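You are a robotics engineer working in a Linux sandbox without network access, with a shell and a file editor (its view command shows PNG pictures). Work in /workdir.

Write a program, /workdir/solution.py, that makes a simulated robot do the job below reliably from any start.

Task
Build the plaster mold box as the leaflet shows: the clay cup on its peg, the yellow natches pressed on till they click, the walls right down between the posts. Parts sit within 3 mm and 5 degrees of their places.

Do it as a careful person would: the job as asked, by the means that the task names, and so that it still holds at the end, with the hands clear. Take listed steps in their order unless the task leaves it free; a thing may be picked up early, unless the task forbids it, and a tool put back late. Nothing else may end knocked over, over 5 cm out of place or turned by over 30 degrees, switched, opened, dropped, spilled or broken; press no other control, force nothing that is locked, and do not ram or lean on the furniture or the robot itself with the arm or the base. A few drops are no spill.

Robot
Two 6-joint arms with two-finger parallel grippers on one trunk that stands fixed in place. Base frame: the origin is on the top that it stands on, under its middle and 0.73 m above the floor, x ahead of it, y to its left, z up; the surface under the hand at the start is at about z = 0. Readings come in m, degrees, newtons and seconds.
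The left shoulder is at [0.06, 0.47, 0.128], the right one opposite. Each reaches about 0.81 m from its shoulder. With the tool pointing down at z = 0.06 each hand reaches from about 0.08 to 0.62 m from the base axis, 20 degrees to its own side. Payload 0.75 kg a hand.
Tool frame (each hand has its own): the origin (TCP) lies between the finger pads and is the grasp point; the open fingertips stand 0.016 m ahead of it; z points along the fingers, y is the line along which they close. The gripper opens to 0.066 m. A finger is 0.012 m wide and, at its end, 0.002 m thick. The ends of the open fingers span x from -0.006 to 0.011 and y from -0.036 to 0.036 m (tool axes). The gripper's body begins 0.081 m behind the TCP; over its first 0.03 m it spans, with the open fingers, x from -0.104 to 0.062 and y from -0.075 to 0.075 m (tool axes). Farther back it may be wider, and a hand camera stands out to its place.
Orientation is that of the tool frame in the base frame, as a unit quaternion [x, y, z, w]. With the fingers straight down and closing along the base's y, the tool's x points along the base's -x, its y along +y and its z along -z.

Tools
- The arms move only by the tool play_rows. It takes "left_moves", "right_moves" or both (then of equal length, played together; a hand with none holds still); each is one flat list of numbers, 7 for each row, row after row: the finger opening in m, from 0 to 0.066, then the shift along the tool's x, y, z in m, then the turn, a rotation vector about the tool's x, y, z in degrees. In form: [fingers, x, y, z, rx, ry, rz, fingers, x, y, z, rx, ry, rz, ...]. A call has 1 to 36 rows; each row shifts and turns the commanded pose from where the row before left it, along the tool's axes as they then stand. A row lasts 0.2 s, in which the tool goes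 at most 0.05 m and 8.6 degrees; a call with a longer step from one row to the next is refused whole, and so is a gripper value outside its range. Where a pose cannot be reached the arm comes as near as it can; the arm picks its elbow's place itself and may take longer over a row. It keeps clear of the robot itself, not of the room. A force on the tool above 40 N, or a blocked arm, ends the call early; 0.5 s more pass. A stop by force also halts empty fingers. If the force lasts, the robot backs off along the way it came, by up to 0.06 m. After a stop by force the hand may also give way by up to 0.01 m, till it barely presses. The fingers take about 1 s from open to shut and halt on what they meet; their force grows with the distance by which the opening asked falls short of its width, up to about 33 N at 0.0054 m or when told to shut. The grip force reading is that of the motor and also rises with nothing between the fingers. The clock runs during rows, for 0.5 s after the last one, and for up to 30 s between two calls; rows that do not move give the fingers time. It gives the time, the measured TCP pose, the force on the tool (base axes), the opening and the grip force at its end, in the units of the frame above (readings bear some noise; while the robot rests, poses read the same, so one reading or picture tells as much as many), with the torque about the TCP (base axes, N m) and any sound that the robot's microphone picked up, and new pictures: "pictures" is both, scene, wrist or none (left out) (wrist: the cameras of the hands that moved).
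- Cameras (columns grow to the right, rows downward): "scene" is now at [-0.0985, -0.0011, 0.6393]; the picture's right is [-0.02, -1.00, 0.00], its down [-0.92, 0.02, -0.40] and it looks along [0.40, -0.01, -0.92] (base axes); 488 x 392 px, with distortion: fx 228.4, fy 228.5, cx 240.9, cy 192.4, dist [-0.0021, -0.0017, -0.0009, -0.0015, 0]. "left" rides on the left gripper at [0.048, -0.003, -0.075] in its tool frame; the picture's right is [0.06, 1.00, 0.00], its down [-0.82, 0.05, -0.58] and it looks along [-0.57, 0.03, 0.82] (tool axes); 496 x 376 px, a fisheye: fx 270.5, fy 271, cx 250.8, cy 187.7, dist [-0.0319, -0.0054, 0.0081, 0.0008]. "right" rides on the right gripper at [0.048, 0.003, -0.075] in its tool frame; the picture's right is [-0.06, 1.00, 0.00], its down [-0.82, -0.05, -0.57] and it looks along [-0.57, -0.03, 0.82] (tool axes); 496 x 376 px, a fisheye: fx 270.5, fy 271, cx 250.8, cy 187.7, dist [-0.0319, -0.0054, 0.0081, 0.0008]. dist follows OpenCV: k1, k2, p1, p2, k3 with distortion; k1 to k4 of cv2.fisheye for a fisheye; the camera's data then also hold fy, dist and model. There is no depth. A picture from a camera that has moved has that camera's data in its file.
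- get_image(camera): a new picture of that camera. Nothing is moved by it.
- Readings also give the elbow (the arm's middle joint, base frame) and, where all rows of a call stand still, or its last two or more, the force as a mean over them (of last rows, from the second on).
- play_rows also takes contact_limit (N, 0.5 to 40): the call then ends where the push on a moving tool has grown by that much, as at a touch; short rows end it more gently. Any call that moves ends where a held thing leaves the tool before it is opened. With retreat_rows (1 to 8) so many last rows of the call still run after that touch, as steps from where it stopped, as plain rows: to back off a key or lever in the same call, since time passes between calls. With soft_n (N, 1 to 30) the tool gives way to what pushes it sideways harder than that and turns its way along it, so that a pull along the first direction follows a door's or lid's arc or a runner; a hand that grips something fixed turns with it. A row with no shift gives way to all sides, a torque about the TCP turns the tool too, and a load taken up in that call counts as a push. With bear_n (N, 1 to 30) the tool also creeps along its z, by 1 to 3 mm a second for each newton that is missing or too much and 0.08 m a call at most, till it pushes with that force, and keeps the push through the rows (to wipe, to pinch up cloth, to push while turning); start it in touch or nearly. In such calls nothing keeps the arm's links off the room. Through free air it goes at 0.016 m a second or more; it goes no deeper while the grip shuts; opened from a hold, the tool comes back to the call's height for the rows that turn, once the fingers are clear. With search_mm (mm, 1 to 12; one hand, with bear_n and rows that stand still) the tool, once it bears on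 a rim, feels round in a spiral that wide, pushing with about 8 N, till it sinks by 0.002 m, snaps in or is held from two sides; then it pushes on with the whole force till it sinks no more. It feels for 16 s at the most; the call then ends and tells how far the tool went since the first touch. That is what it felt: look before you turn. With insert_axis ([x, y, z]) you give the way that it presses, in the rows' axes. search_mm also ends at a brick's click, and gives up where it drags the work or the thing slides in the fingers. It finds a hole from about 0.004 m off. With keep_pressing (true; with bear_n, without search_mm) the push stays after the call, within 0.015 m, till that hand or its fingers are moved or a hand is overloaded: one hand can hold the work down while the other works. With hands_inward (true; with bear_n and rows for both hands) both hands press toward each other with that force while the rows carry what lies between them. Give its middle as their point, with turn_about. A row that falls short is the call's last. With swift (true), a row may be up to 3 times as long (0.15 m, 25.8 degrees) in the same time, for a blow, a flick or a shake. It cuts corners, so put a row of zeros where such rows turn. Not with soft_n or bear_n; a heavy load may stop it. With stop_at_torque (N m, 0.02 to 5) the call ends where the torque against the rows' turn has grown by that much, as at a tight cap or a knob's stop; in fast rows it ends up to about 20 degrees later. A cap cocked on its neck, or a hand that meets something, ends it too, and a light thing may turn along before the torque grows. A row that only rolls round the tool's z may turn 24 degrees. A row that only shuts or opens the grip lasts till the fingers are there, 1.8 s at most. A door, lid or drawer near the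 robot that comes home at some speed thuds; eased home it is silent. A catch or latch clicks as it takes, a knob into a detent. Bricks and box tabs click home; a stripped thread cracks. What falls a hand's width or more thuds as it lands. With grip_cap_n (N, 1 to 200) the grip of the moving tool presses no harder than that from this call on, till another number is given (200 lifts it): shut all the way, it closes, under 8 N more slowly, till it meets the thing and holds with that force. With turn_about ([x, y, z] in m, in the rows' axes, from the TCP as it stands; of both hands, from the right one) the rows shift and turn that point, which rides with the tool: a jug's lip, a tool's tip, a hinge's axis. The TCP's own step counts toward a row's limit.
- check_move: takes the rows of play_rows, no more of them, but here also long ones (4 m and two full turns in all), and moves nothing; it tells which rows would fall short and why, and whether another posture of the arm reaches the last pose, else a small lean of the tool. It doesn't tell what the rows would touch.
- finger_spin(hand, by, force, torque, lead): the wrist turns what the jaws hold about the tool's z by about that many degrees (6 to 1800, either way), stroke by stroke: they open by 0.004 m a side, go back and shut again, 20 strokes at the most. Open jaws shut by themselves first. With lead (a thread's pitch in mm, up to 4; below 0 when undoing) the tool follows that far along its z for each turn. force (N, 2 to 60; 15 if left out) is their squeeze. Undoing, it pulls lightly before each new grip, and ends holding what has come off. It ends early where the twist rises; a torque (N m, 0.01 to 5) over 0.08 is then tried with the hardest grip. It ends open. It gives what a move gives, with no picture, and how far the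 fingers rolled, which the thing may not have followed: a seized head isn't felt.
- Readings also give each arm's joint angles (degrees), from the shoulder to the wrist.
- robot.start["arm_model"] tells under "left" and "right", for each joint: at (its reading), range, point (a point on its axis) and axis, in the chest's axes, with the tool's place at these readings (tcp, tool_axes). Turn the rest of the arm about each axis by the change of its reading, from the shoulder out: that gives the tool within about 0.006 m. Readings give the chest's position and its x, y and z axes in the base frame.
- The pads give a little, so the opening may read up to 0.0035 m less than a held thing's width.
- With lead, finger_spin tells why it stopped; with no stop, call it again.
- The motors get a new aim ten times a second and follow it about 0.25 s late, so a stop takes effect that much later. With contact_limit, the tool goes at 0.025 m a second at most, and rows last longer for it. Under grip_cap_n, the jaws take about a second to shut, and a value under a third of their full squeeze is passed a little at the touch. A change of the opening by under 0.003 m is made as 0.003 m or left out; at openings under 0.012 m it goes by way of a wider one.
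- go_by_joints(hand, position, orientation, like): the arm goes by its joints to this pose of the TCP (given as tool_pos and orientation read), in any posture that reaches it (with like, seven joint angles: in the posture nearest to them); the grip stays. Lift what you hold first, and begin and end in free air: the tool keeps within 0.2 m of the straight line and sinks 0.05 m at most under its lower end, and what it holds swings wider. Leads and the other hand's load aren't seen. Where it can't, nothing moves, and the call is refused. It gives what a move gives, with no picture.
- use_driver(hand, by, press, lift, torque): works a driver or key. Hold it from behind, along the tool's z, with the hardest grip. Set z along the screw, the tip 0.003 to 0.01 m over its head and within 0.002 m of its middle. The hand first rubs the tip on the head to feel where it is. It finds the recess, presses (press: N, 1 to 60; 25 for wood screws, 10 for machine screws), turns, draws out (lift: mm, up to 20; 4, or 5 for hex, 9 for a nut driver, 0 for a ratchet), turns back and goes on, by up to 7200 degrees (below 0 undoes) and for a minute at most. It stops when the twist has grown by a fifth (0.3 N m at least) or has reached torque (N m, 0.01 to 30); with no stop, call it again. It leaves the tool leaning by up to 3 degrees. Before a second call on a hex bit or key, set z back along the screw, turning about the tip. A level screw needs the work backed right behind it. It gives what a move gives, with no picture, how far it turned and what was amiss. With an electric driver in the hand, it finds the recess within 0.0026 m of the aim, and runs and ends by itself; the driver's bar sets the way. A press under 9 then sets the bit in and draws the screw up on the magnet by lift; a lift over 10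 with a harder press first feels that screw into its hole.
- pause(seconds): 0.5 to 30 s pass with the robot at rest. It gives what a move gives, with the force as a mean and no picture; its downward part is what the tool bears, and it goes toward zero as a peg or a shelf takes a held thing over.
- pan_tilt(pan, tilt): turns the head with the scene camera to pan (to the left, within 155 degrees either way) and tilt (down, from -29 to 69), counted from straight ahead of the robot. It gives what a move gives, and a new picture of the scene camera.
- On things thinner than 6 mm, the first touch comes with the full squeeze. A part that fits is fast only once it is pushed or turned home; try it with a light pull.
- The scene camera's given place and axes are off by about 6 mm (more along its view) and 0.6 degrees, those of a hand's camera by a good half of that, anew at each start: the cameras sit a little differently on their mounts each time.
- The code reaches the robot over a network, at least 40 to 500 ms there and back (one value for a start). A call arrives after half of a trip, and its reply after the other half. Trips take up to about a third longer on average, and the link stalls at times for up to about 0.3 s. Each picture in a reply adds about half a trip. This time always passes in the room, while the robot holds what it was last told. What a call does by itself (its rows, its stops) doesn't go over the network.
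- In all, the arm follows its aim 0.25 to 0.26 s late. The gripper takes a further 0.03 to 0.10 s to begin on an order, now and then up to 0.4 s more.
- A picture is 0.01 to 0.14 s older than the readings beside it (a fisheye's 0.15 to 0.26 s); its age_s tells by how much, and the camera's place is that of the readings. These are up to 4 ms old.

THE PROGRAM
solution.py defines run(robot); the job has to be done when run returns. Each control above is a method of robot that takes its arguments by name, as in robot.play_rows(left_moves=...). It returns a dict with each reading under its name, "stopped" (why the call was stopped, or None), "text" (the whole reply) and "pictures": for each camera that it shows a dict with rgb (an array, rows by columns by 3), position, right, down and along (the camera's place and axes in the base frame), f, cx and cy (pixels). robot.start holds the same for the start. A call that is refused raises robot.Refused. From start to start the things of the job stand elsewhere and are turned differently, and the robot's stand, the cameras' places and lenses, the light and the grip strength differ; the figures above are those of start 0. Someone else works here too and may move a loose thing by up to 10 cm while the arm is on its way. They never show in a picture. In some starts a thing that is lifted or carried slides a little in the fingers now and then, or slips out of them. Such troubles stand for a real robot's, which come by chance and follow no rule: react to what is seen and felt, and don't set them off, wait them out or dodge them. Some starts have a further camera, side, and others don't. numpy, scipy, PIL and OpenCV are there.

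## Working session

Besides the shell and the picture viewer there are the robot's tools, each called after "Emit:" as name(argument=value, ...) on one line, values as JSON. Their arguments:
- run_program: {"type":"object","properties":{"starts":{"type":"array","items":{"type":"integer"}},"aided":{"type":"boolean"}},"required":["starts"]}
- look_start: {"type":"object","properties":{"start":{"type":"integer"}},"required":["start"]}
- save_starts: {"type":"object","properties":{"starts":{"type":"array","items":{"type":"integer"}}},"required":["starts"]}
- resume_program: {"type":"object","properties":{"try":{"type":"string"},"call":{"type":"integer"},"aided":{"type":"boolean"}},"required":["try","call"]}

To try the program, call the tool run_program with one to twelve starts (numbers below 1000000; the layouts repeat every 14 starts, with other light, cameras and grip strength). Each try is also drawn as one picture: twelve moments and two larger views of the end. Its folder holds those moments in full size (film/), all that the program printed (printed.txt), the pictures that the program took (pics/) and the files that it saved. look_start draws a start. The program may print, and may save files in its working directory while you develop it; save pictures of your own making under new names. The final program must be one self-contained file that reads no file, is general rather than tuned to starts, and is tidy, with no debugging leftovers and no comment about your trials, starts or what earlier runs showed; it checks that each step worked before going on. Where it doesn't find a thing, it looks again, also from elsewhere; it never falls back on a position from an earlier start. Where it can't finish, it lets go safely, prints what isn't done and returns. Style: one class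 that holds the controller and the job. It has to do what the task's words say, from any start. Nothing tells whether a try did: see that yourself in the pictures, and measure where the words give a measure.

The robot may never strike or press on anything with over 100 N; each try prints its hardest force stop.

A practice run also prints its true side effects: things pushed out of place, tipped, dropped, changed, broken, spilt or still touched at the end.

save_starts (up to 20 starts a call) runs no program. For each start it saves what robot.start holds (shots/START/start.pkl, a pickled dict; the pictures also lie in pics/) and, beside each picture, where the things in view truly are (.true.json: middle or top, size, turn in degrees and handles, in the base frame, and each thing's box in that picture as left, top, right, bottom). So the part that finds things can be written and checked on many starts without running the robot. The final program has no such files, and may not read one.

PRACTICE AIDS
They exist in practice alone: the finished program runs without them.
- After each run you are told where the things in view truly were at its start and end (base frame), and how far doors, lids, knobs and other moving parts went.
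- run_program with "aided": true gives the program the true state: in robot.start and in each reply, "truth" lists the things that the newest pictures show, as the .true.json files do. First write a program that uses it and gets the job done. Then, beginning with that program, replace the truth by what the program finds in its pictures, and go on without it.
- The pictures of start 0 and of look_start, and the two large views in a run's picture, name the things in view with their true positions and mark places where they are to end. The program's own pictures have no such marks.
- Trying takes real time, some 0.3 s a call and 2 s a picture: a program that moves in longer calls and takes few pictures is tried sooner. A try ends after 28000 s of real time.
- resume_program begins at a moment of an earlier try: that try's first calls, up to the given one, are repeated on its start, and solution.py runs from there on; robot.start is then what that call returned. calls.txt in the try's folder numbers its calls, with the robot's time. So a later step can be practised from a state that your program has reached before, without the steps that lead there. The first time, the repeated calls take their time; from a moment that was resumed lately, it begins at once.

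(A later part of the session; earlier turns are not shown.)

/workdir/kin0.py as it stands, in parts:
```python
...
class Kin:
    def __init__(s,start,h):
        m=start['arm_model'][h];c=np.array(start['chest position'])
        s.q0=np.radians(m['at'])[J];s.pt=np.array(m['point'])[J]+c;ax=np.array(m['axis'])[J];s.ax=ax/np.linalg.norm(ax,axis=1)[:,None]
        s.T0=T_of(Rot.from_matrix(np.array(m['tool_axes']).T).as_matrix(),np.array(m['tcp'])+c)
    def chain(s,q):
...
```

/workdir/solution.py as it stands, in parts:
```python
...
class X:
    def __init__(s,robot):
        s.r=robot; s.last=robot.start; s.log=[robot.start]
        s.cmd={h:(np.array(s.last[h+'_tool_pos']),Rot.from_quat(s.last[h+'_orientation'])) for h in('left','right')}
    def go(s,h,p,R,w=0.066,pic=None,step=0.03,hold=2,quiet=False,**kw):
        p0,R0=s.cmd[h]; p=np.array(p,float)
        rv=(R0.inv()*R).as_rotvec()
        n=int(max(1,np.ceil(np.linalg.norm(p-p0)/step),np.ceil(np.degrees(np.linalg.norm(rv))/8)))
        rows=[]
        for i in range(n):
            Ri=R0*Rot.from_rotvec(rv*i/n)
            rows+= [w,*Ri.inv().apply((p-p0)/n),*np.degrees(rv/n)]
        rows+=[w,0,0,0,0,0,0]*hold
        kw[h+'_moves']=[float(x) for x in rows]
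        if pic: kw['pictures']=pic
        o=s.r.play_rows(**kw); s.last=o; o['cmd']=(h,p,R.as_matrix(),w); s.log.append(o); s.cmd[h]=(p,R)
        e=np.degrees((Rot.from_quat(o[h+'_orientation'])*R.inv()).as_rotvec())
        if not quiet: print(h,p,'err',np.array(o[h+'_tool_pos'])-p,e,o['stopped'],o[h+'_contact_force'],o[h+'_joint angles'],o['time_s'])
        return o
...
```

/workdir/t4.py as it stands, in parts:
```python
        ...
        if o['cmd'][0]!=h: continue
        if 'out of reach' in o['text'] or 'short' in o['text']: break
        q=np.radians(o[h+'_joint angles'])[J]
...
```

View /workdir/v/a.png

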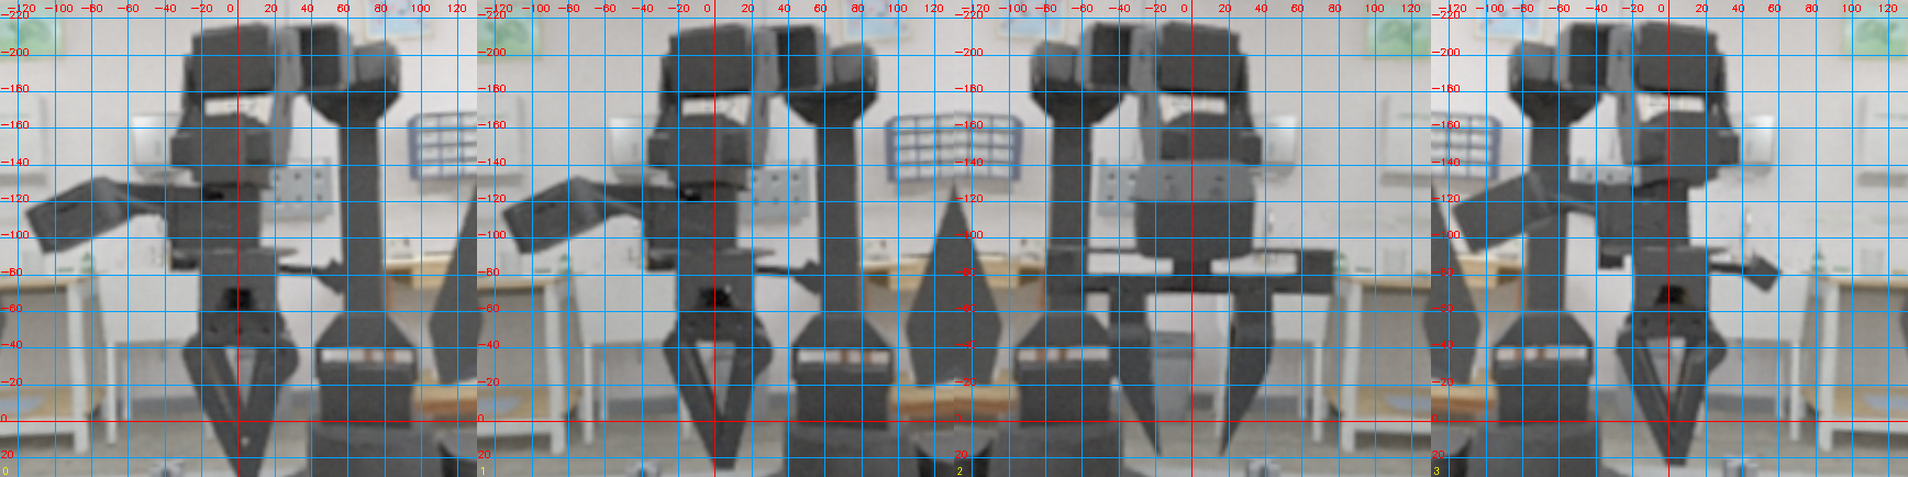

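```bash
cd /workdir
mkdir -p src; cat > src/a_head.py <<'EOF'
"""Builds the plaster mold box: clay cup, three natches, four corner posts, four walls."""
from types import SimpleNamespace

import cv2
import numpy as np
from scipy.optimize import least_squares
from scipy.spatial.transform import Rotation

# Sizes of the kit, in metres.
BOARD_HALF, BOARD_TOP = 0.100, 0.024
SOCKET_AT, SOCKET_HALF, SOCKET_DEPTH = 0.070, 0.0124, 0.020
POST_HALF, POST_LENGTH, SLOT_HALF, CORE_HALF = 0.012, 0.098, 0.0037, 0.006
WALL_HALF, WALL_THICK, WALL_HEIGHT, RACK_FLOOR = 0.0635, 0.006, 0.076, 0.012

# The robot.
JOINTS = [0, 1, 3, 4, 5, 6]
OPEN = 0.066
UP = np.array([0.0, 0.0, 1.0])
# Straight silhouette edges of a finger: (x, distance outward from the pad, z) at both ends.
FINGER_EDGES = np.array([[[8.76, 3.14, 13.26], [14.75, 15.66, -15.9]],
                         [[-3.62, 0.62, 9.29], [-17.16, 4.49, -29.76]]]) * 1e-3
# Spread of an arm's unknowns: base pose, joint offsets, camera mount, sag under gravity.
CALIBRATION_SPREAD = np.r_[[0.001] * 3, 0.004, 0.004, 0.02, 0.015, 0.015, 0.06, 0.03, 0.06,
                           [0.005] * 3, [0.005] * 3, 0.001, 0.002, 0.015, 0.015]


class Trouble(Exception):
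    """A step did not work out."""


def pose(rotation=np.eye(3), position=(0, 0, 0)):
    out = np.eye(4)
    out[:3, :3], out[:3, 3] = rotation, position
    return out


def shift(x=0.0, y=0.0, z=0.0):
    return pose(position=(x, y, z))


def turn(vector):
    """Rotation matrices of rotation vectors."""
    vector = np.asarray(vector, float)
    angle = np.linalg.norm(vector, axis=-1)[..., None, None] + 1e-12
    cross = np.cross(np.eye(3), vector[..., None, :]) / angle
    return np.eye(3) + np.sin(angle) * cross + (1 - np.cos(angle)) * cross @ cross


def standing(x, y, z=0.0, yaw=0.0):
    return pose(turn(UP * yaw), (x, y, z))


def pointing(position, yaw, pitch=0.0):
    """A tool pose: fingers down, camera facing `yaw`, fingers swung forward by `pitch`."""
    return pose(turn(UP * yaw) @ turn([0, np.pi - pitch, 0]), position)


def exp(x):
    return pose(turn(x[3:6]), x[:3])


def log(T):
    return np.concatenate([T[..., :3, 3], Rotation.from_matrix(T[..., :3, :3]).as_rotvec()], -1)


def inv(T):
    return np.linalg.inv(T)


def apply(T, points):
    return np.asarray(points) @ T[:3, :3].T + T[:3, 3]


def unit(v):
    return v / (np.linalg.norm(v, axis=-1, keepdims=True) + 1e-12)


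def yaw_of(T):
    return np.arctan2(T[1, 0], T[0, 0])


def wrap(angle, period=2 * np.pi):
    return (angle + period / 2) % period - period / 2


def sample(image, pixels, outside=0.0):
    grid = pixels.reshape(-1, pixels.shape[-2], 2).astype(np.float32)
    values = cv2.remap(image, grid[..., 0], grid[..., 1], cv2.INTER_LINEAR, borderValue=outside)
    return values.reshape(pixels.shape[:-1] + image.shape[2:])


def strokes(segments, spacing, margin):
    """Points along line segments, with the direction of the segment at each."""
    points, tangents = [], []
    for a, b in np.asarray(segments, float):
        length = np.linalg.norm(b - a)
        along = np.linspace(margin, length - margin, max(2, round(length / spacing)))
        points.append(a + along[:, None] * (b - a) / length)
        tangents.append(np.tile((b - a) / length, (len(along), 1)))
    return np.vstack(points), np.vstack(tangents)


def ring(corners, z):
    """The sides of a level polygon as segments."""
    points = np.c_[corners, np.full(len(corners), z)]
    return np.stack([points, np.roll(points, -1, 0)], 1)


def rectangle(half_x, half_y, x=0.0, y=0.0):
    return np.array([(1, 1), (-1, 1), (-1, -1), (1, -1)]) * (half_x, half_y) + (x, y)


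class MoldBoxJob:
    """Controller and job. All positions are in the base frame, as the hand cameras see them."""

    def __init__(self, robot):
        self.robot = robot
        self.left, self.right = self.make_arm("left", 1), self.make_arm("right", -1)
        self.board = None

EOF
cat > src/b_kin.py <<'EOF'
    # ---------------------------------------------------------------- kinematics

    def make_arm(self, name, side):
        start = self.robot.start
        model, chest = start["arm_model"][name], np.array(start["chest position"])
        tool_axes = Rotation.from_matrix(np.array(model["tool_axes"]).T).as_matrix()
        arm = SimpleNamespace(
            name=name, side=side, q0=np.radians(model["at"])[JOINTS],
            points=np.array(model["point"])[JOINTS] + chest, axes=unit(np.array(model["axis"])[JOINTS]),
            limits=np.radians(model["range"])[JOINTS], tool0=pose(tool_axes, model["tcp"] + chest),
            calibration=np.zeros(len(CALIBRATION_SPREAD)), views=[], bias=np.zeros(6), opening=OPEN)
        self.read(arm, start)
        picture = start["pictures"][name]
        axes = Rotation.from_matrix(np.c_[picture["right"], picture["down"], picture["along"]]).as_matrix()
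        arm.mount = inv(arm.tool0) @ pose(axes, picture["position"])
        arm.aim, arm.anchored = arm.q + self.sag(arm, arm.q), False
        return arm

    @staticmethod
    def chain(arm, q):
        """Tool pose as the motors would read it, and each joint's axis and place."""
        turns = turn(arm.axes * (q - arm.q0)[..., None])
        link = np.broadcast_to(np.eye(4), turns.shape[:-2] + (4, 4)).copy()
        link[..., :3, :3] = turns
        link[..., :3, 3] = arm.points - (turns @ arm.points[..., None])[..., 0]
        for j in range(1, 6):
            link[..., j, :, :] = link[..., j - 1, :, :] @ link[..., j, :, :]
        axes = (link[..., :3, :3] @ arm.axes[..., None])[..., 0]
        points = (link[..., :3, :3] @ arm.points[..., None])[..., 0] + link[..., :3, 3]
        return link[..., 5, :, :] @ arm.tool0, axes, points

    def jacobian(self, arm, q):
        tool, axes, points = self.chain(arm, q)
        return np.c_[np.cross(axes, tool[:3, 3] - points), axes].T

    def gravity(self, arm, q):
        """Rough torque of the arm's own weight about each joint."""
        tool, axes, points = self.chain(arm, q)
        weights = [(1, 8.0, (points[..., 1, :] + points[..., 2, :]) / 2),
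                   (3, 8.0, 0.25 * points[..., 2, :] + 0.75 * points[..., 4, :]),
                   (4, 9.0, tool[..., :3, 3] - 0.11 * tool[..., :3, 2])]
        torque = np.zeros(q.shape)
        for last, weight, centre in weights:
            about = (axes * np.cross(centre[..., None, :] - points, -weight * UP)).sum(-1)
            torque[..., :last + 1] += about[..., :last + 1]
        return torque

    def tool(self, arm, q=None, calibration=None):
        """Where the tool truly is at the motor readings q."""
        q = arm.q if q is None else q
        c = arm.calibration if calibration is None else calibration
        bent = q + np.r_[0, c[6:11]] + np.r_[0, c[17:21], 0] * self.gravity(arm, q)
        base = shift(*arm.points[0])
        return base @ exp(c[:6]) @ inv(base) @ self.chain(arm, bent)[0]

    @staticmethod
    def lens(arm, calibration=None):
        """The camera's pose in the tool frame."""
        return arm.mount @ exp((arm.calibration if calibration is None else calibration)[11:17])

    def solve(self, arm, target, q=None):
        """Motor readings that put the tool at the target, or None where it is out of easy reach."""
        if q is None:
            wrist = apply(target, (0, 0, -0.2)) - arm.points[1]
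            home = self.chain(arm, arm.q0)[2][4] - arm.points[1]
            swing = wrap(np.arctan2(wrist[1], wrist[0]) - np.arctan2(home[1], home[0]))
            q = np.array([arm.q0[0] + swing * arm.axes[0, 2], 0.0, 1.6, 0.0, 1.5, 0.0])
            roll = log(inv(self.chain(arm, q)[0]) @ target)[5]
            q[5] = roll * np.sign(arm.axes[5] @ arm.tool0[:3, 2])
        for _ in range(40):
            now = self.tool(arm, q)
            error = np.r_[target[:3, 3] - now[:3, 3], log(target @ inv(now))[3:]]
            if np.abs(error).max() < 1e-5:
                within = (q > arm.limits[:, 0] + 0.05) & (q < arm.limits[:, 1] - 0.05)
                return q if within.all() and q[2] > 0.45 else None
            jacobian = self.jacobian(arm, q)
            step = np.linalg.solve(jacobian.T @ jacobian + 1e-5 * np.eye(6), jacobian.T @ error)
            q = q + step * min(1.0, 0.4 / np.abs(step).max())
        return None

    # ---------------------------------------------------------------- motion

    def read(self, arm, reply):
        """Takes the arm's state from a reply; the tool pose refines the coarse joint readings."""
        q = np.radians(reply[arm.name + "_joint angles"])[JOINTS]
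        seen = pose(Rotation.from_quat(reply[arm.name + "_orientation"]).as_matrix(), reply[arm.name + "_tool_pos"])
        tool = self.chain(arm, q)[0]
        error = np.r_[seen[:3, 3] - tool[:3, 3], log(seen @ inv(tool))[3:]]
        weight = np.repeat([10.0, 1.7], 3)
        system = np.r_[self.jacobian(arm, q) * weight[:, None], np.eye(6)]
        arm.q = q + np.linalg.lstsq(system, np.r_[error * weight, np.zeros(6)], rcond=None)[0]
        arm.width, arm.reply = reply[arm.name + "_width"], reply

    def sag(self, arm, q):
        """How far each joint's aim must lie from where it is to rest."""
        return np.radians([0, -0.135, -0.11, 0, 0, 0]) * self.gravity(arm, q) + arm.bias

    def friction(self, arm, q):
        """How far each joint trails its aim while it moves."""
        return np.radians([0.15, 0.2, 0.42, 0.2, 0.2, 0.15]
                          + np.array([0, 0.07, 0, 0, 0, 0]) * np.abs(self.gravity(arm, q)))

    def play(self, arm, aims, **options):
        """Plays one row for each joint aim, split up where a step is too long."""
        steps, last = [], arm.aim
        for aim in aims:
            step = log(inv(self.chain(arm, last)[0]) @ self.chain(arm, aim)[0])
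            count = int(max(np.linalg.norm(step[:3]) / 0.04, np.linalg.norm(step[3:]) / 0.13)) + 1
            steps += [last + (aim - last) * (k + 1) / count for k in range(count)]
            last = aim
        pictures = options.pop("pictures", "none")
        for first in range(0, len(steps), 36):
            tools = self.chain(arm, np.array([arm.aim] + steps[first:first + 36]))[0]
            rows = log(inv(tools[:-1]) @ tools[1:])
            rows = np.c_[np.full(len(rows), arm.opening), rows[:, :3], np.degrees(rows[:, 3:])]
            reply = self.robot.play_rows(**{arm.name + "_moves": rows.ravel().tolist()}, **options,
                                         pictures=pictures if first + 36 >= len(steps) else "none")
            self.read(arm, reply)
            arm.aim = steps[first:first + 36][-1]
            if reply["stopped"] or "out of reach" in reply["text"]:
                arm.aim, arm.anchored = arm.q + self.sag(arm, arm.q), False
                return False
        return True

    def anchor(self, arm):
        """Gives the arm an absolute aim at the place where it stands, in free air."""
        arm.bias = np.zeros(6)
        aim = arm.q + self.sag(arm, arm.q)
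        tool = self.chain(arm, aim)[0]
        reply = self.robot.go_by_joints(
            hand=arm.name, position=tool[:3, 3].tolist(),
            orientation=Rotation.from_matrix(tool[:3, :3]).as_quat().tolist(),
            like=np.degrees(np.insert(aim, 2, 0.0)).tolist())
        self.read(arm, reply)
        arm.aim, arm.anchored = aim, True

    def follow(self, arm, path, learn=True, **options):
        """Goes through joint positions, leading each joint by its friction, and comes to rest."""
        path = np.array([arm.q] + list(path))
        steps = np.diff(path, axis=0)
        lead = np.tanh(steps / (np.radians(0.06) / len(steps)))
        aims = path[1:] + self.sag(arm, path[1:]) + lead * self.friction(arm, path[1:])
        rest = path[-1] + self.sag(arm, path[-1])
        if not self.play(arm, [*aims, aims[-1], aims[-1], rest], **options):
            return False
        if learn:
            arm.bias += 0.3 * np.clip(path[-1] - arm.q, -0.02, 0.02)
        return True

    def line(self, arm, target, step=0.012, start=None):
        """Joint positions along the straight line to the target."""
        q = arm.q if start is None else start
        begin = self.tool(arm, q)
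        way = np.r_[target[:3, 3] - begin[:3, 3], log(target @ inv(begin))[3:]]
        count = int(max(np.linalg.norm(way[:3]) / step, np.linalg.norm(way[3:]) / 0.08)) + 1
        path = []
        for k in np.arange(1, count + 1) / count:
            q = self.solve(arm, pose(turn(k * way[3:]) @ begin[:3, :3], begin[:3, 3] + k * way[:3]), q)
            if q is None:
                raise Trouble(f"the {arm.name} arm cannot reach its goal")
            path.append(q)
        return path

    def move(self, arm, target, step=0.012, **options):
        if not self.follow(arm, self.line(arm, target, step), **options):
            raise Trouble(f"the {arm.name} arm was stopped on its way")

    def swing(self, arm, target):
        """Joint positions to the target, turning the joints evenly but keeping the height on a line."""
        goal = self.solve(arm, target)
        if goal is None:
            raise Trouble(f"the {arm.name} arm cannot reach its goal")
        begin = self.tool(arm)
        count = int(max(np.abs(goal - arm.q).max() / 0.09, np.linalg.norm((target - begin)[:3, 3]) / 0.025)) + 3
        path = []
        for k in (1 - np.cos(np.pi * np.arange(1, count + 1) / count)) / 4 + np.arange(1, count + 1) / count / 2:
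            q = arm.q + k * (goal - arm.q)
            level = self.tool(arm, q)
            level[2, 3] = begin[2, 3] + k * (target[2, 3] - begin[2, 3])
            exact = self.solve(arm, level, q)
            path.append(q if exact is None else exact)
        return path

    def travel(self, arm, target, **options):
        if not self.follow(arm, self.swing(arm, target), **options):
            raise Trouble(f"the {arm.name} arm was stopped on its way")

    def settle(self, arm, target, tolerance, point=(0, 0, 0), tries=5):
        """Corrects the arm till a point of the tool is where the target has it."""
        for _ in range(tries):
            miss = apply(target, point) - apply(self.tool(arm), point)
            if np.linalg.norm(miss * (1, 1, 0.5)) < tolerance:
                return True
            self.move(arm, target)
        return False

    def fingers(self, arm, opening, **options):
        arm.opening = opening
        self.play(arm, [arm.aim] * 3, **options)

EOF
cat > src/c_see.py <<'EOF'
    # ---------------------------------------------------------------- pictures

    def view(self, arm):
        """The hand camera's picture at the arm's present place."""
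        picture = arm.reply["pictures"].get(arm.name)
        if picture is None:
            self.read(arm, self.robot.get_image(camera=arm.name))
            picture = arm.reply["pictures"][arm.name]
        return self.develop(arm, picture)

    def develop(self, arm, picture):
        image = picture["rgb"].astype(np.float32)
        view = SimpleNamespace(
            arm=arm, image=image, q=arm.q, width=arm.width, camera=self.tool(arm) @ self.lens(arm),
            focal=np.array([picture["f"], picture["fy"]]), centre=np.array([picture["cx"], picture["cy"]]),
            distortion=np.array(picture["dist"]), blue=image[..., 2] - image[..., 0])
        soft = cv2.GaussianBlur(image, (0, 0), 1)
        dark = ((soft.max(2) < 78) & (soft[..., 2] - soft[..., 0] < 14)).astype(np.uint8)
        dark = cv2.morphologyEx(dark, cv2.MORPH_OPEN, np.ones((5, 5), np.uint8))
        labels = cv2.connectedComponents(dark)[1]
        at_border = np.unique(np.r_[labels[:, 0], labels[:, -1], labels[-1]])
        own = np.isin(labels, at_border[at_border > 0]).astype(np.uint8)
        view.free = 1 - cv2.dilate(own, np.ones((5, 5), np.uint8)).astype(np.float32)
        return view

    @staticmethod
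    def project(view, points, camera=None):
        seen = apply(inv(view.camera if camera is None else camera), points)
        radius = np.hypot(seen[..., 0], seen[..., 1]) + 1e-12
        angle = np.minimum(np.arctan2(radius, seen[..., 2]), 1.6)
        bent = angle * np.polyval(np.r_[view.distortion[::-1], 1], angle ** 2)
        return seen[..., :2] * (bent / radius)[..., None] * view.focal + view.centre

    @staticmethod
    def ground(view, pixels, z):
        """Where the rays through the pixels meet the level z."""
        flat = (np.asarray(pixels, float) - view.centre) / view.focal
        angle = bent = np.linalg.norm(flat, axis=-1, keepdims=True) + 1e-12
        for _ in range(6):
            angle = bent / np.polyval(np.r_[view.distortion[::-1], 1], angle ** 2)
        rays = np.concatenate([flat * np.sin(angle) / bent, np.cos(angle)], -1) @ view.camera[:3, :3].T
        return view.camera[:3, 3] + rays * (z - view.camera[2, 3]) / np.minimum(rays[..., 2:], -1e-3)

    def normals(self, view, points, tangents, camera=None):
        """Pixels of edge points, and their normals: outward for an outline that runs anticlockwise."""
        pixels = self.project(view, points, camera)
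        along = unit(self.project(view, points + 1e-4 * tangents, camera) - pixels)
        return pixels, np.c_[-along[:, 1], along[:, 0]]

    @staticmethod
    def edges(signal, pixels, normals, reach, either=False):
        """The nearest strong fall of the signal along each normal: its place, height and inner value."""
        steps = np.arange(-reach - 1.5, reach + 1.51, 0.5)
        profile = sample(signal, pixels[:, None] + steps[:, None] * normals[:, None])
        fall, steps = profile[:, :-4] - profile[:, 4:], steps[2:-2]
        if fall.ndim == 3:
            fall = np.linalg.norm(fall, axis=2)
        elif either:
            fall = np.abs(fall)
        peak = np.zeros(fall.shape, bool)
        peak[:, 1:-1] = (fall[:, 1:-1] >= fall[:, :-2]) & (fall[:, 1:-1] > fall[:, 2:])
        rows = np.arange(len(pixels))
        best = np.clip((peak * fall * np.exp(-0.5 * (steps / reach) ** 2)).argmax(1), 1, len(steps) - 2)
        before, height, after = fall[rows, best - 1], fall[rows, best], fall[rows, best + 1]
        offset = steps[best] + np.clip(0.25 * (before - after) / (before - 2 * height + after - 1e-6), -0.5, 0.5)
        return pixels + offset[:, None] * normals, height * peak[rows, best], profile[rows, best]

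    @staticmethod
    def in_sight(view, pixels, normals):
        return sample(view.free, np.stack([pixels - 2 * normals, pixels + 2 * normals], 1)).min(1) > 0.99

    # ---------------------------------------------------------------- board and calibration

    def spot_board(self, view):
        """Rough pose of the board from the blue square with its four dark sockets."""
        cell = 0.002
        blue = np.where(view.blue > 0.3 * view.image[..., 2] + 5, 1, -1).astype(np.float32) * view.free
        blue[view.image[..., 2] < 85] = -view.free[view.image[..., 2] < 85]
        x, y = np.abs(np.meshgrid(*[np.arange(-65, 66) * cell] * 2))
        template = np.where(np.maximum(x, y) < BOARD_HALF, 1, -1).astype(np.float32)
        template[(abs(x - SOCKET_AT) < SOCKET_HALF) & (abs(y - SOCKET_AT) < SOCKET_HALF)] = -6
        x, y = np.meshgrid(*[np.arange(-140, 141) * cell] * 2)
        best, found = 2500, None
        for yaw in np.radians(np.arange(-44, 46, 3)):
            frame = standing(0.18, 0, BOARD_TOP, yaw)
            plan = sample(blue, self.project(view, apply(frame, np.stack([x, y, 0 * x], -1))))
            score = cv2.matchTemplate(plan, template, cv2.TM_CCORR)
            row, column = np.unravel_index(score.argmax(), score.shape)
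            if score.max() > best:
                best, found = score.max(), frame @ shift((column - 75) * cell, (row - 75) * cell)
        return found

    def fit_board(self, view, board, reaches, spread):
        """The camera's pose over the board from its rim and sockets, and how sure that is."""
        sockets = [ring(rectangle(SOCKET_HALF, SOCKET_HALF, x, y)[::-1], 0) for x, y in rectangle(SOCKET_AT, SOCKET_AT)]
        points, tangents = map(np.vstack, zip(strokes(ring(rectangle(BOARD_HALF, BOARD_HALF), 0), 0.005, 0.003),
                                              strokes(np.vstack(sockets), 0.003, 0.0025)))
        start, x = inv(board) @ view.camera, np.zeros(6)
        for reach in reaches:
            pixels, normals = self.normals(view, points, tangents, start @ exp(x))
            found, height, inner = self.edges(view.blue, pixels, normals, reach)
            good = (height > 20) & (inner > 45) & self.in_sight(view, found, normals)

            def misfit(x):
                return ((self.project(view, points[good], start @ exp(x)) - found[good]) * normals[good]).sum(1)
            x, information, share = self.robust_fit(misfit, x, spread, max(reach / 6, 0.35))
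        return start @ exp(x), information, share * good.sum()

    @staticmethod
    def robust_fit(misfit, x, spread, scale):
        """Least squares on pixel errors with outliers; x is drawn toward zero within its spread.

        Returns x, what the pixels tell about it (inverse covariance) and the share that fits."""
        for _ in range(4):
            error = misfit(x)
            slope = np.stack([misfit(x + 1e-5 * axis) - error for axis in np.eye(len(x))], 1) / 1e-5
            weighted = slope.T / (1 + (error / scale) ** 2) / (2 * scale) ** 2
            information = weighted @ slope
            x = x - np.linalg.solve(information + np.diag(spread ** -2.0), weighted @ error + x / spread ** 2)
        error = misfit(x)
        return x, information, np.mean(np.abs(error) < 2 * scale) if len(error) else 0.0

    def fit_fingers(self, arm, views):
        """The camera's mount from the outlines of the fingers, and how sure that is."""
        x = np.zeros(6)
        for reach in (25, 15, 8, 4, 2):
            marks = []
            for view in views:
                right = (FINGER_EDGES + (0, view.width / 2, 0))
                right[1] = right[1, ::-1].copy()
                points, tangents = strokes(np.r_[right[:, ::-1], right * (1, -1, 1)], 0.003, 0.0)
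                pixels, normals = self.normals(view, points, tangents, arm.mount @ exp(x))
                found, height, inner = self.edges(-np.minimum(view.image.max(2), 110 if reach > 4 else 255),
                                                  pixels, normals, reach)
                good = (height > 25) & (inner > -85) & (found[:, 0] > 20) & (found[:, 0] < view.image.shape[1] - 20)
                marks.append((view, points[good], found[good], normals[good]))

            def misfit(x):
                return np.concatenate([((self.project(view, points, arm.mount @ exp(x)) - found) * normals).sum(1)
                                       for view, points, found, normals in marks])
            x, information, share = self.robust_fit(misfit, x, CALIBRATION_SPREAD[11:17], max(reach / 5, 0.4))
        return x, information * (share > 0.5)

    @staticmethod
    def whitening(information, floor):
        """Weights for an error with that inverse covariance, trusted no better than the floor."""
        covariance = np.linalg.inv(information + np.eye(6)) + np.diag(np.repeat(floor, 3) ** 2)
        return np.linalg.inv(np.linalg.cholesky(covariance))

    def calibrate(self, arms):
        """Fits the arms' errors and the board's place to all views of the board and the fingers."""
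        count = len(CALIBRATION_SPREAD)
        data = [(np.array([view.q for view in arm.views]), inv(np.array([view.over_board for view in arm.views])),
                 np.array([self.whitening(view.information, (2e-4, 6e-4)) for view in arm.views])) for arm in arms]

        def misfit(x):
            errors, board = [], standing(x[0], x[1], BOARD_TOP, x[2])
            for arm, (q, seen, weights), c in zip(arms, data, x[3:].reshape(-1, count)):
                off = log(seen @ inv(board) @ self.tool(arm, q, c) @ self.lens(arm, c))
                off = (weights @ off[..., None])[..., 0]
                errors += [(off / (1 + (off ** 2).sum(1, keepdims=True) / 30) ** 0.25).ravel(), c / CALIBRATION_SPREAD,
                           self.whitening(arm.fingers[1], (3e-4, 1e-3)) @ (c[11:17] - arm.fingers[0])]
            return np.concatenate(errors)
        start = np.concatenate([[*self.board[:2, 3], yaw_of(self.board)], *[arm.calibration for arm in arms]])
        result = least_squares(misfit, start, x_scale=0.01, max_nfev=25)
        self.board = standing(*result.x[:2], BOARD_TOP, result.x[2])
        for arm, c in zip(arms, result.x[3:].reshape(-1, count)):
            arm.calibration = c
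            for view in arm.views:
                view.camera = self.tool(arm, view.q) @ self.lens(arm)
        return result

    def study_board(self, arm):
        """Looks at the board from several sides to learn the arm's true kinematics."""
        stops = [(0.0, 0.12, 0.21, -90, -12), (0.02, 0.06, 0.19, -50, -8), (0.0, 0.02, 0.14, -90, 0),
                 (0.01, -0.04, 0.15, -80, 14), (0.03, 0.03, 0.18, -150, -12), (-0.02, 0.02, 0.17, -5, -12),
                 (-0.03, 0.09, 0.14, -85, -22), (-0.02, 0.2, 0.19, -90, 8)]
        centre, views = np.array([0.175, 0.0]), []
        for x, y, z, yaw, pitch in stops:
            target = pointing((centre[0] + x, centre[1] + arm.side * y, z), np.radians(arm.side * yaw), np.radians(pitch))
            if self.solve(arm, target) is None:
                continue
            self.travel(arm, target, pictures="wrist")
            view = self.view(arm)
            views.append(view)
            board = self.spot_board(view)
            if board is None:
                continue
            view.over_board, view.information, fitting = self.fit_board(
                view, board, (12, 8, 5, 3, 2, 2), np.repeat([0.02, 0.1], 3))
            if fitting > 70:
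                arm.views.append(view)
                centre = board[:2, 3]
                self.board = board if self.board is None else self.board
        if len(arm.views) < 4:
            raise Trouble(f"the {arm.name} hand does not find the board")
        self.fingers(arm, 0.025, pictures="wrist")
        arm.fingers = self.fit_fingers(arm, views + [self.view(arm)])
        self.fingers(arm, OPEN)

    def park(self, arm):
        self.travel(arm, pointing((0.22, arm.side * 0.36, 0.24), np.radians(-40 * arm.side)))

EOF
cat > src/dev.py <<'EOF'

import pickle, time, traceback
np.set_printoptions(precision=2, suppress=True, linewidth=200)
class Spy:
    def __init__(s, robot):
        s.r = robot; s.start = robot.start; s.Refused = robot.Refused; s.log = [('start', {}, robot.start)]
    def __getattr__(s, name):
        f = getattr(s.r, name)
        def call(**kw):
            o = f(**kw); s.log.append((name, kw, o)); return o
        return call
LOGF = []
def say(*a):
    if not LOGF: LOGF.append(open('dev.txt', 'w'))
    print(*a, file=LOGF[0], flush=True)
def extra(o):
    return [l for l in o['text'].split('\n') if not l.startswith(('left_', 'right_', 'chest', 'time_s', 'head pan')) and 'joints allow' not in l]
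def run(robot):
    spy = Spy(robot); job = Dev(spy)
    try: job.main()
    except BaseException: say(traceback.format_exc()); print(traceback.format_exc()[-600:])
    pickle.dump(spy.log, open('log.pkl', 'wb'))
EOF
cat > mk.sh <<'EOF'
#!/bin/bash
# mk.sh [dev script]: builds solution.py (and lib.py for offline use)
cat src/[a-c]_*.py $(ls src/[d-y]_*.py 2>/dev/null) > lib.py
if [ -n "$1" ]; then cat lib.py src/dev.py "$1" > solution.py; else cat lib.py src/z_*.py > solution.py; fi
python3 -m py_compile solution.py
EOF
chmod +x mk.sh; cat > e1.py <<'EOF'
class Dev(MoldBoxJob):
    def main(s):
        for arm in (s.right, s.left):
            s.anchor(arm); s.park(arm)
        for arm in (s.right, s.left):
            s.study_board(arm); s.park(arm)
        t=time.process_time(); r=s.calibrate([s.right, s.left]); say('cal', time.process_time()-t, r.cost, len(r.fun), s.board[:3,3]*1e3, np.degrees(yaw_of(s.board)))
        for arm in (s.right, s.left):
            c=arm.calibration
            say(arm.name, len(arm.views), 'base', c[:3]*1e3, np.degrees(c[3:6]), 'dq', np.degrees(c[6:11]), 'lens', s.lens(arm)[:3,3]*1e3, 'fing', (arm.mount@exp(arm.fingers[0]))[:3,3]*1e3, 'g', c[17:]*100)
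        arm=s.left; rng=np.random.default_rng(0)
        s.travel(arm, pointing((0.17,0.08,0.2),-np.pi/2))
        for k in range(8):
            T=pointing((0.17+rng.uniform(-.06,.06),s.board[1,3]+rng.uniform(-.04,.07),0.125),-np.pi/2,np.radians(15))
            s.move(arm,shift(z=0.03)@T); e=[]
            for i in range(6):
                s.move(arm,T); e.append((apply(s.tool(arm),(0,0,.08))-apply(T,(0,0,.08)))*1e3)
            v=s.view(arm); cam,inf,n=s.fit_board(v,s.board,(4,2,2),np.repeat([0.001,0.003],3))
            P=apply(inv(v.camera),apply(s.tool(arm),(0,0,.08)))
            say(k, np.array(e).round(1).tolist(), 'vis', n, (apply(s.board@cam,P)-apply(v.camera,P))*1e3, 'bias', np.degrees(arm.bias))
EOF
./mk.sh e1.py
```

```text
(no output)
```

Emit:
run_program(starts=[6,0])

```text
start 6: the program ran to its end; ended at 113 s after 35 calls; force stops 0; side effects: none; picture: runs/007_start6/film.png
truly, at the start (base frame, m): clay cup model middle [0.07, 0.225, 0.027], turned -112.0 degrees; corner post middle [0.154, 0.172, 0.049], turned -122.0 degrees; corner post middle [0.229, 0.257, 0.049], turned -124.0 degrees; corner post middle [0.209, 0.393, 0.049], turned -107.0 degrees; corner post middle [0.36, 0.312, 0.049], turned -85.0 degrees; cottle wall middle [0.155, -0.22, 0.05], turned 17.0 degrees; cottle wall middle [0.168, -0.264, 0.05], turned 17.0 degrees; cottle wall middle [0.181, -0.309, 0.05], turned 17.0 degrees; cottle wall middle [0.194, -0.353, 0.05], turned 17.0 degrees; yellow natch middle [-0.004, 0.32, 0.01], turned 91.0 degrees; yellow natch middle [-0.006, 0.362, 0.01], turned 92.0 degrees; yellow natch middle [0.172, 0.342, 0.01], turned 122.0 degrees; mold box leaflet middle [0.439, -0.032, 0.133], turned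 -90.0 degrees; mold board middle [0.174, 0.033, 0.02], turned -90.0 degrees; wall rack middle [0.175, -0.287, 0.012], turned -73.0 degrees; kit box leaflet middle [0.648, 0.083, 0.133], turned 90.0 degrees
truly, at the end (base frame, m): clay cup model middle [0.07, 0.225, 0.027], turned -112.0 degrees; corner post middle [0.154, 0.172, 0.049], turned -122.0 degrees; corner post middle [0.229, 0.257, 0.049], turned -124.0 degrees; corner post middle [0.209, 0.393, 0.049], turned -107.0 degrees; corner post middle [0.36, 0.312, 0.049], turned -85.0 degrees; cottle wall middle [0.155, -0.22, 0.05], turned 17.0 degrees; cottle wall middle [0.168, -0.264, 0.05], turned 17.0 degrees; cottle wall middle [0.181, -0.309, 0.05], turned 17.0 degrees; cottle wall middle [0.194, -0.353, 0.05], turned 17.0 degrees; yellow natch middle [-0.004, 0.32, 0.01], turned 91.0 degrees; yellow natch middle [-0.006, 0.362, 0.01], turned 92.0 degrees; yellow natch middle [0.172, 0.342, 0.01], turned 122.0 degrees; mold board middle [0.174, 0.033, 0.02], turned -90.0 degrees; wall rack middle [0.175, -0.287, 0.012], turned -73.0 degrees; mold box leaflet middle [0.439, -0.032, 0.133], turned -90.0 degrees; totem leaflet middle [0.275, -0.701, 0.133], turned 0.0 degrees
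Traceback (most recent call last):
  File "solution.py", line 543, in run
    try: job.main()
         ~~~~~~~~^^
  File "solution.py", line 563, in main
    v=s.view(arm); cam,inf,n=s.fit_board(v,s.board,(4,2,2),np.repeat([0.001,0.003],3))
  File "solution.py", line 327, in view
    self.read(arm, self.robot.get_image(camera=arm.name))
    ~~~~~~~~~^^^^^^^^^^^^^^^^^^^^^^^^^^^^^^^^^^^^^^^^^^^^
  File "solution.py", line 205, in read
    q = np.radians(reply[arm.name + "_joint angles"])[JOINTS]
                   ~~~~~^^^^^^^^^^^^^^^^^^^^^^^^^^^^
KeyError: 'left_joint angles'

start 0: the program ran to its end; ended at 117 s after 35 calls; force stops 0; side effects: none; picture: runs/007_start0/film.png
truly, at the start (base frame, m): clay cup model middle [0.124, 0.169, 0.027], turned -74.0 degrees; corner post middle [0.254, 0.139, 0.049], turned -51.0 degrees; corner post middle [0.203, 0.127, 0.049], turned -87.0 degrees; corner post middle [0.243, 0.249, 0.049], turned -60.0 degrees; corner post middle [0.204, 0.299, 0.049], turned -111.0 degrees; cottle wall middle [0.148, -0.192, 0.05], turned 0.0 degrees; cottle wall middle [0.148, -0.238, 0.05], turned 0.0 degrees; cottle wall middle [0.148, -0.284, 0.05], turned 0.0 degrees; cottle wall middle [0.148, -0.33, 0.05], turned 0.0 degrees; yellow natch middle [0.047, 0.253, 0.01], turned 85.0 degrees; yellow natch middle [0.148, 0.236, 0.01], turned 90.0 degrees; yellow natch middle [0.08, 0.313, 0.01], turned 88.0 degrees; totem leaflet middle [0.275, -0.751, 0.133], turned 0.0 degrees; wall rack middle [0.148, -0.261, 0.012], turned -90.0 degrees; glaze jar middle [0.645, -0.72, 0.053], turned 14.0 degrees; mold box leaflet middle [0.396, -0.089, 0.133], turned -88.0 degrees
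truly, at the end (base frame, m): clay cup model middle [0.124, 0.169, 0.027], turned -74.0 degrees; corner post middle [0.254, 0.139, 0.049], turned -51.0 degrees; corner post middle [0.203, 0.127, 0.049], turned -87.0 degrees; corner post middle [0.243, 0.249, 0.049], turned -60.0 degrees; corner post middle [0.204, 0.299, 0.049], turned -111.0 degrees; cottle wall middle [0.148, -0.192, 0.05], turned 0.0 degrees; cottle wall middle [0.148, -0.238, 0.05], turned 0.0 degrees; cottle wall middle [0.148, -0.284, 0.05], turned 0.0 degrees; cottle wall middle [0.148, -0.33, 0.05], turned 0.0 degrees; yellow natch middle [0.047, 0.253, 0.01], turned 85.0 degrees; yellow natch middle [0.148, 0.236, 0.01], turned 90.0 degrees; yellow natch middle [0.08, 0.313, 0.01], turned 88.0 degrees; mold board middle [0.174, -0.017, 0.02], turned -90.0 degrees; mold box leaflet middle [0.396, -0.089, 0.133], turned -88.0 degrees; wall rack middle [0.148, -0.261, 0.012], turned -90.0 degrees; totem leaflet middle [0.275, -0.751, 0.133], turned 0.0 degrees
Traceback (most recent call last):
  File "solution.py", line 543, in run
    try: job.main()
         ~~~~~~~~^^
  File "solution.py", line 563, in main
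    v=s.view(arm); cam,inf,n=s.fit_board(v,s.board,(4,2,2),np.repeat([0.001,0.003],3))
  File "solution.py", line 327, in view
    self.read(arm, self.robot.get_image(camera=arm.name))
    ~~~~~~~~~^^^^^^^^^^^^^^^^^^^^^^^^^^^^^^^^^^^^^^^^^^^^
  File "solution.py", line 205, in read
    q = np.radians(reply[arm.name + "_joint angles"])[JOINTS]
                   ~~~~~^^^^^^^^^^^^^^^^^^^^^^^^^^^^
KeyError: 'left_joint angles'
```

```bash
cd /workdir; cat runs/007_*/dev.txt
```

```text
cal 0.5918790139999999 41.90966259206662 144 [172.98 -16.44  24.  ] 0.02641095126854453
right 8 base [ 0.01 -0.49 -2.9 ] [ 0.09  0.22 -0.34] dq [ 0.24  0.18  1.31  0.27 -2.76] lens [ 49.51   2.14 -73.95] fing [ 49.58   2.08 -74.06] g [-0.06 -0.14 -0.57 -0.3 ]
left 7 base [-0.01  0.49 -1.77] [-0.06  0.05  0.18] dq [ 0.54  0.62  0.21  0.29 -0.4 ] lens [ 43.11  -1.49 -67.8 ] fing [ 43.35  -1.93 -67.73] g [-0.03 -0.11 -0.94 -0.57]
Traceback (most recent call last):
  File "solution.py", line 543, in run
    try: job.main()
         ~~~~~~~~^^
  File "solution.py", line 563, in main
    v=s.view(arm); cam,inf,n=s.fit_board(v,s.board,(4,2,2),np.repeat([0.001,0.003],3))
  File "solution.py", line 327, in view
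    self.read(arm, self.robot.get_image(camera=arm.name))
    ~~~~~~~~~^^^^^^^^^^^^^^^^^^^^^^^^^^^^^^^^^^^^^^^^^^^^
  File "solution.py", line 205, in read
    q = np.radians(reply[arm.name + "_joint angles"])[JOINTS]
                   ~~~~~^^^^^^^^^^^^^^^^^^^^^^^^^^^^
KeyError: 'left_joint angles'

cal 0.5584198460000005 47.95050003594491 144 [173.89  33.23  24.  ] 0.46486283634718084
right 8 base [-0.03  0.67 -2.24] [-0.03  0.29  1.1 ] dq [ 0.42 -0.33 -2.24 -0.6  -3.66] lens [ 51.26   1.72 -81.95] fing [ 51.49   1.63 -82.04] g [-0.03  0.03 -1.18 -0.4 ]
left 7 base [ 0.03 -0.67 -1.3 ] [ 0.21 -0.29 -0.52] dq [ 0.71  0.46 -2.74  0.57 -3.84] lens [ 46.78  -5.34 -75.61] fing [ 47.17  -5.7  -75.51] g [-0.02 -0.08 -0.81 -0.07]
Traceback (most recent call last):
  File "solution.py", line 543, in run
    try: job.main()
         ~~~~~~~~^^
  File "solution.py", line 563, in main
    v=s.view(arm); cam,inf,n=s.fit_board(v,s.board,(4,2,2),np.repeat([0.001,0.003],3))
  File "solution.py", line 327, in view
    self.read(arm, self.robot.get_image(camera=arm.name))
    ~~~~~~~~~^^^^^^^^^^^^^^^^^^^^^^^^^^^^^^^^^^^^^^^^^^^^
  File "solution.py", line 205, in read
    q = np.radians(reply[arm.name + "_joint angles"])[JOINTS]
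                   ~~~~~^^^^^^^^^^^^^^^^^^^^^^^^^^^^
KeyError: 'left_joint angles'
```

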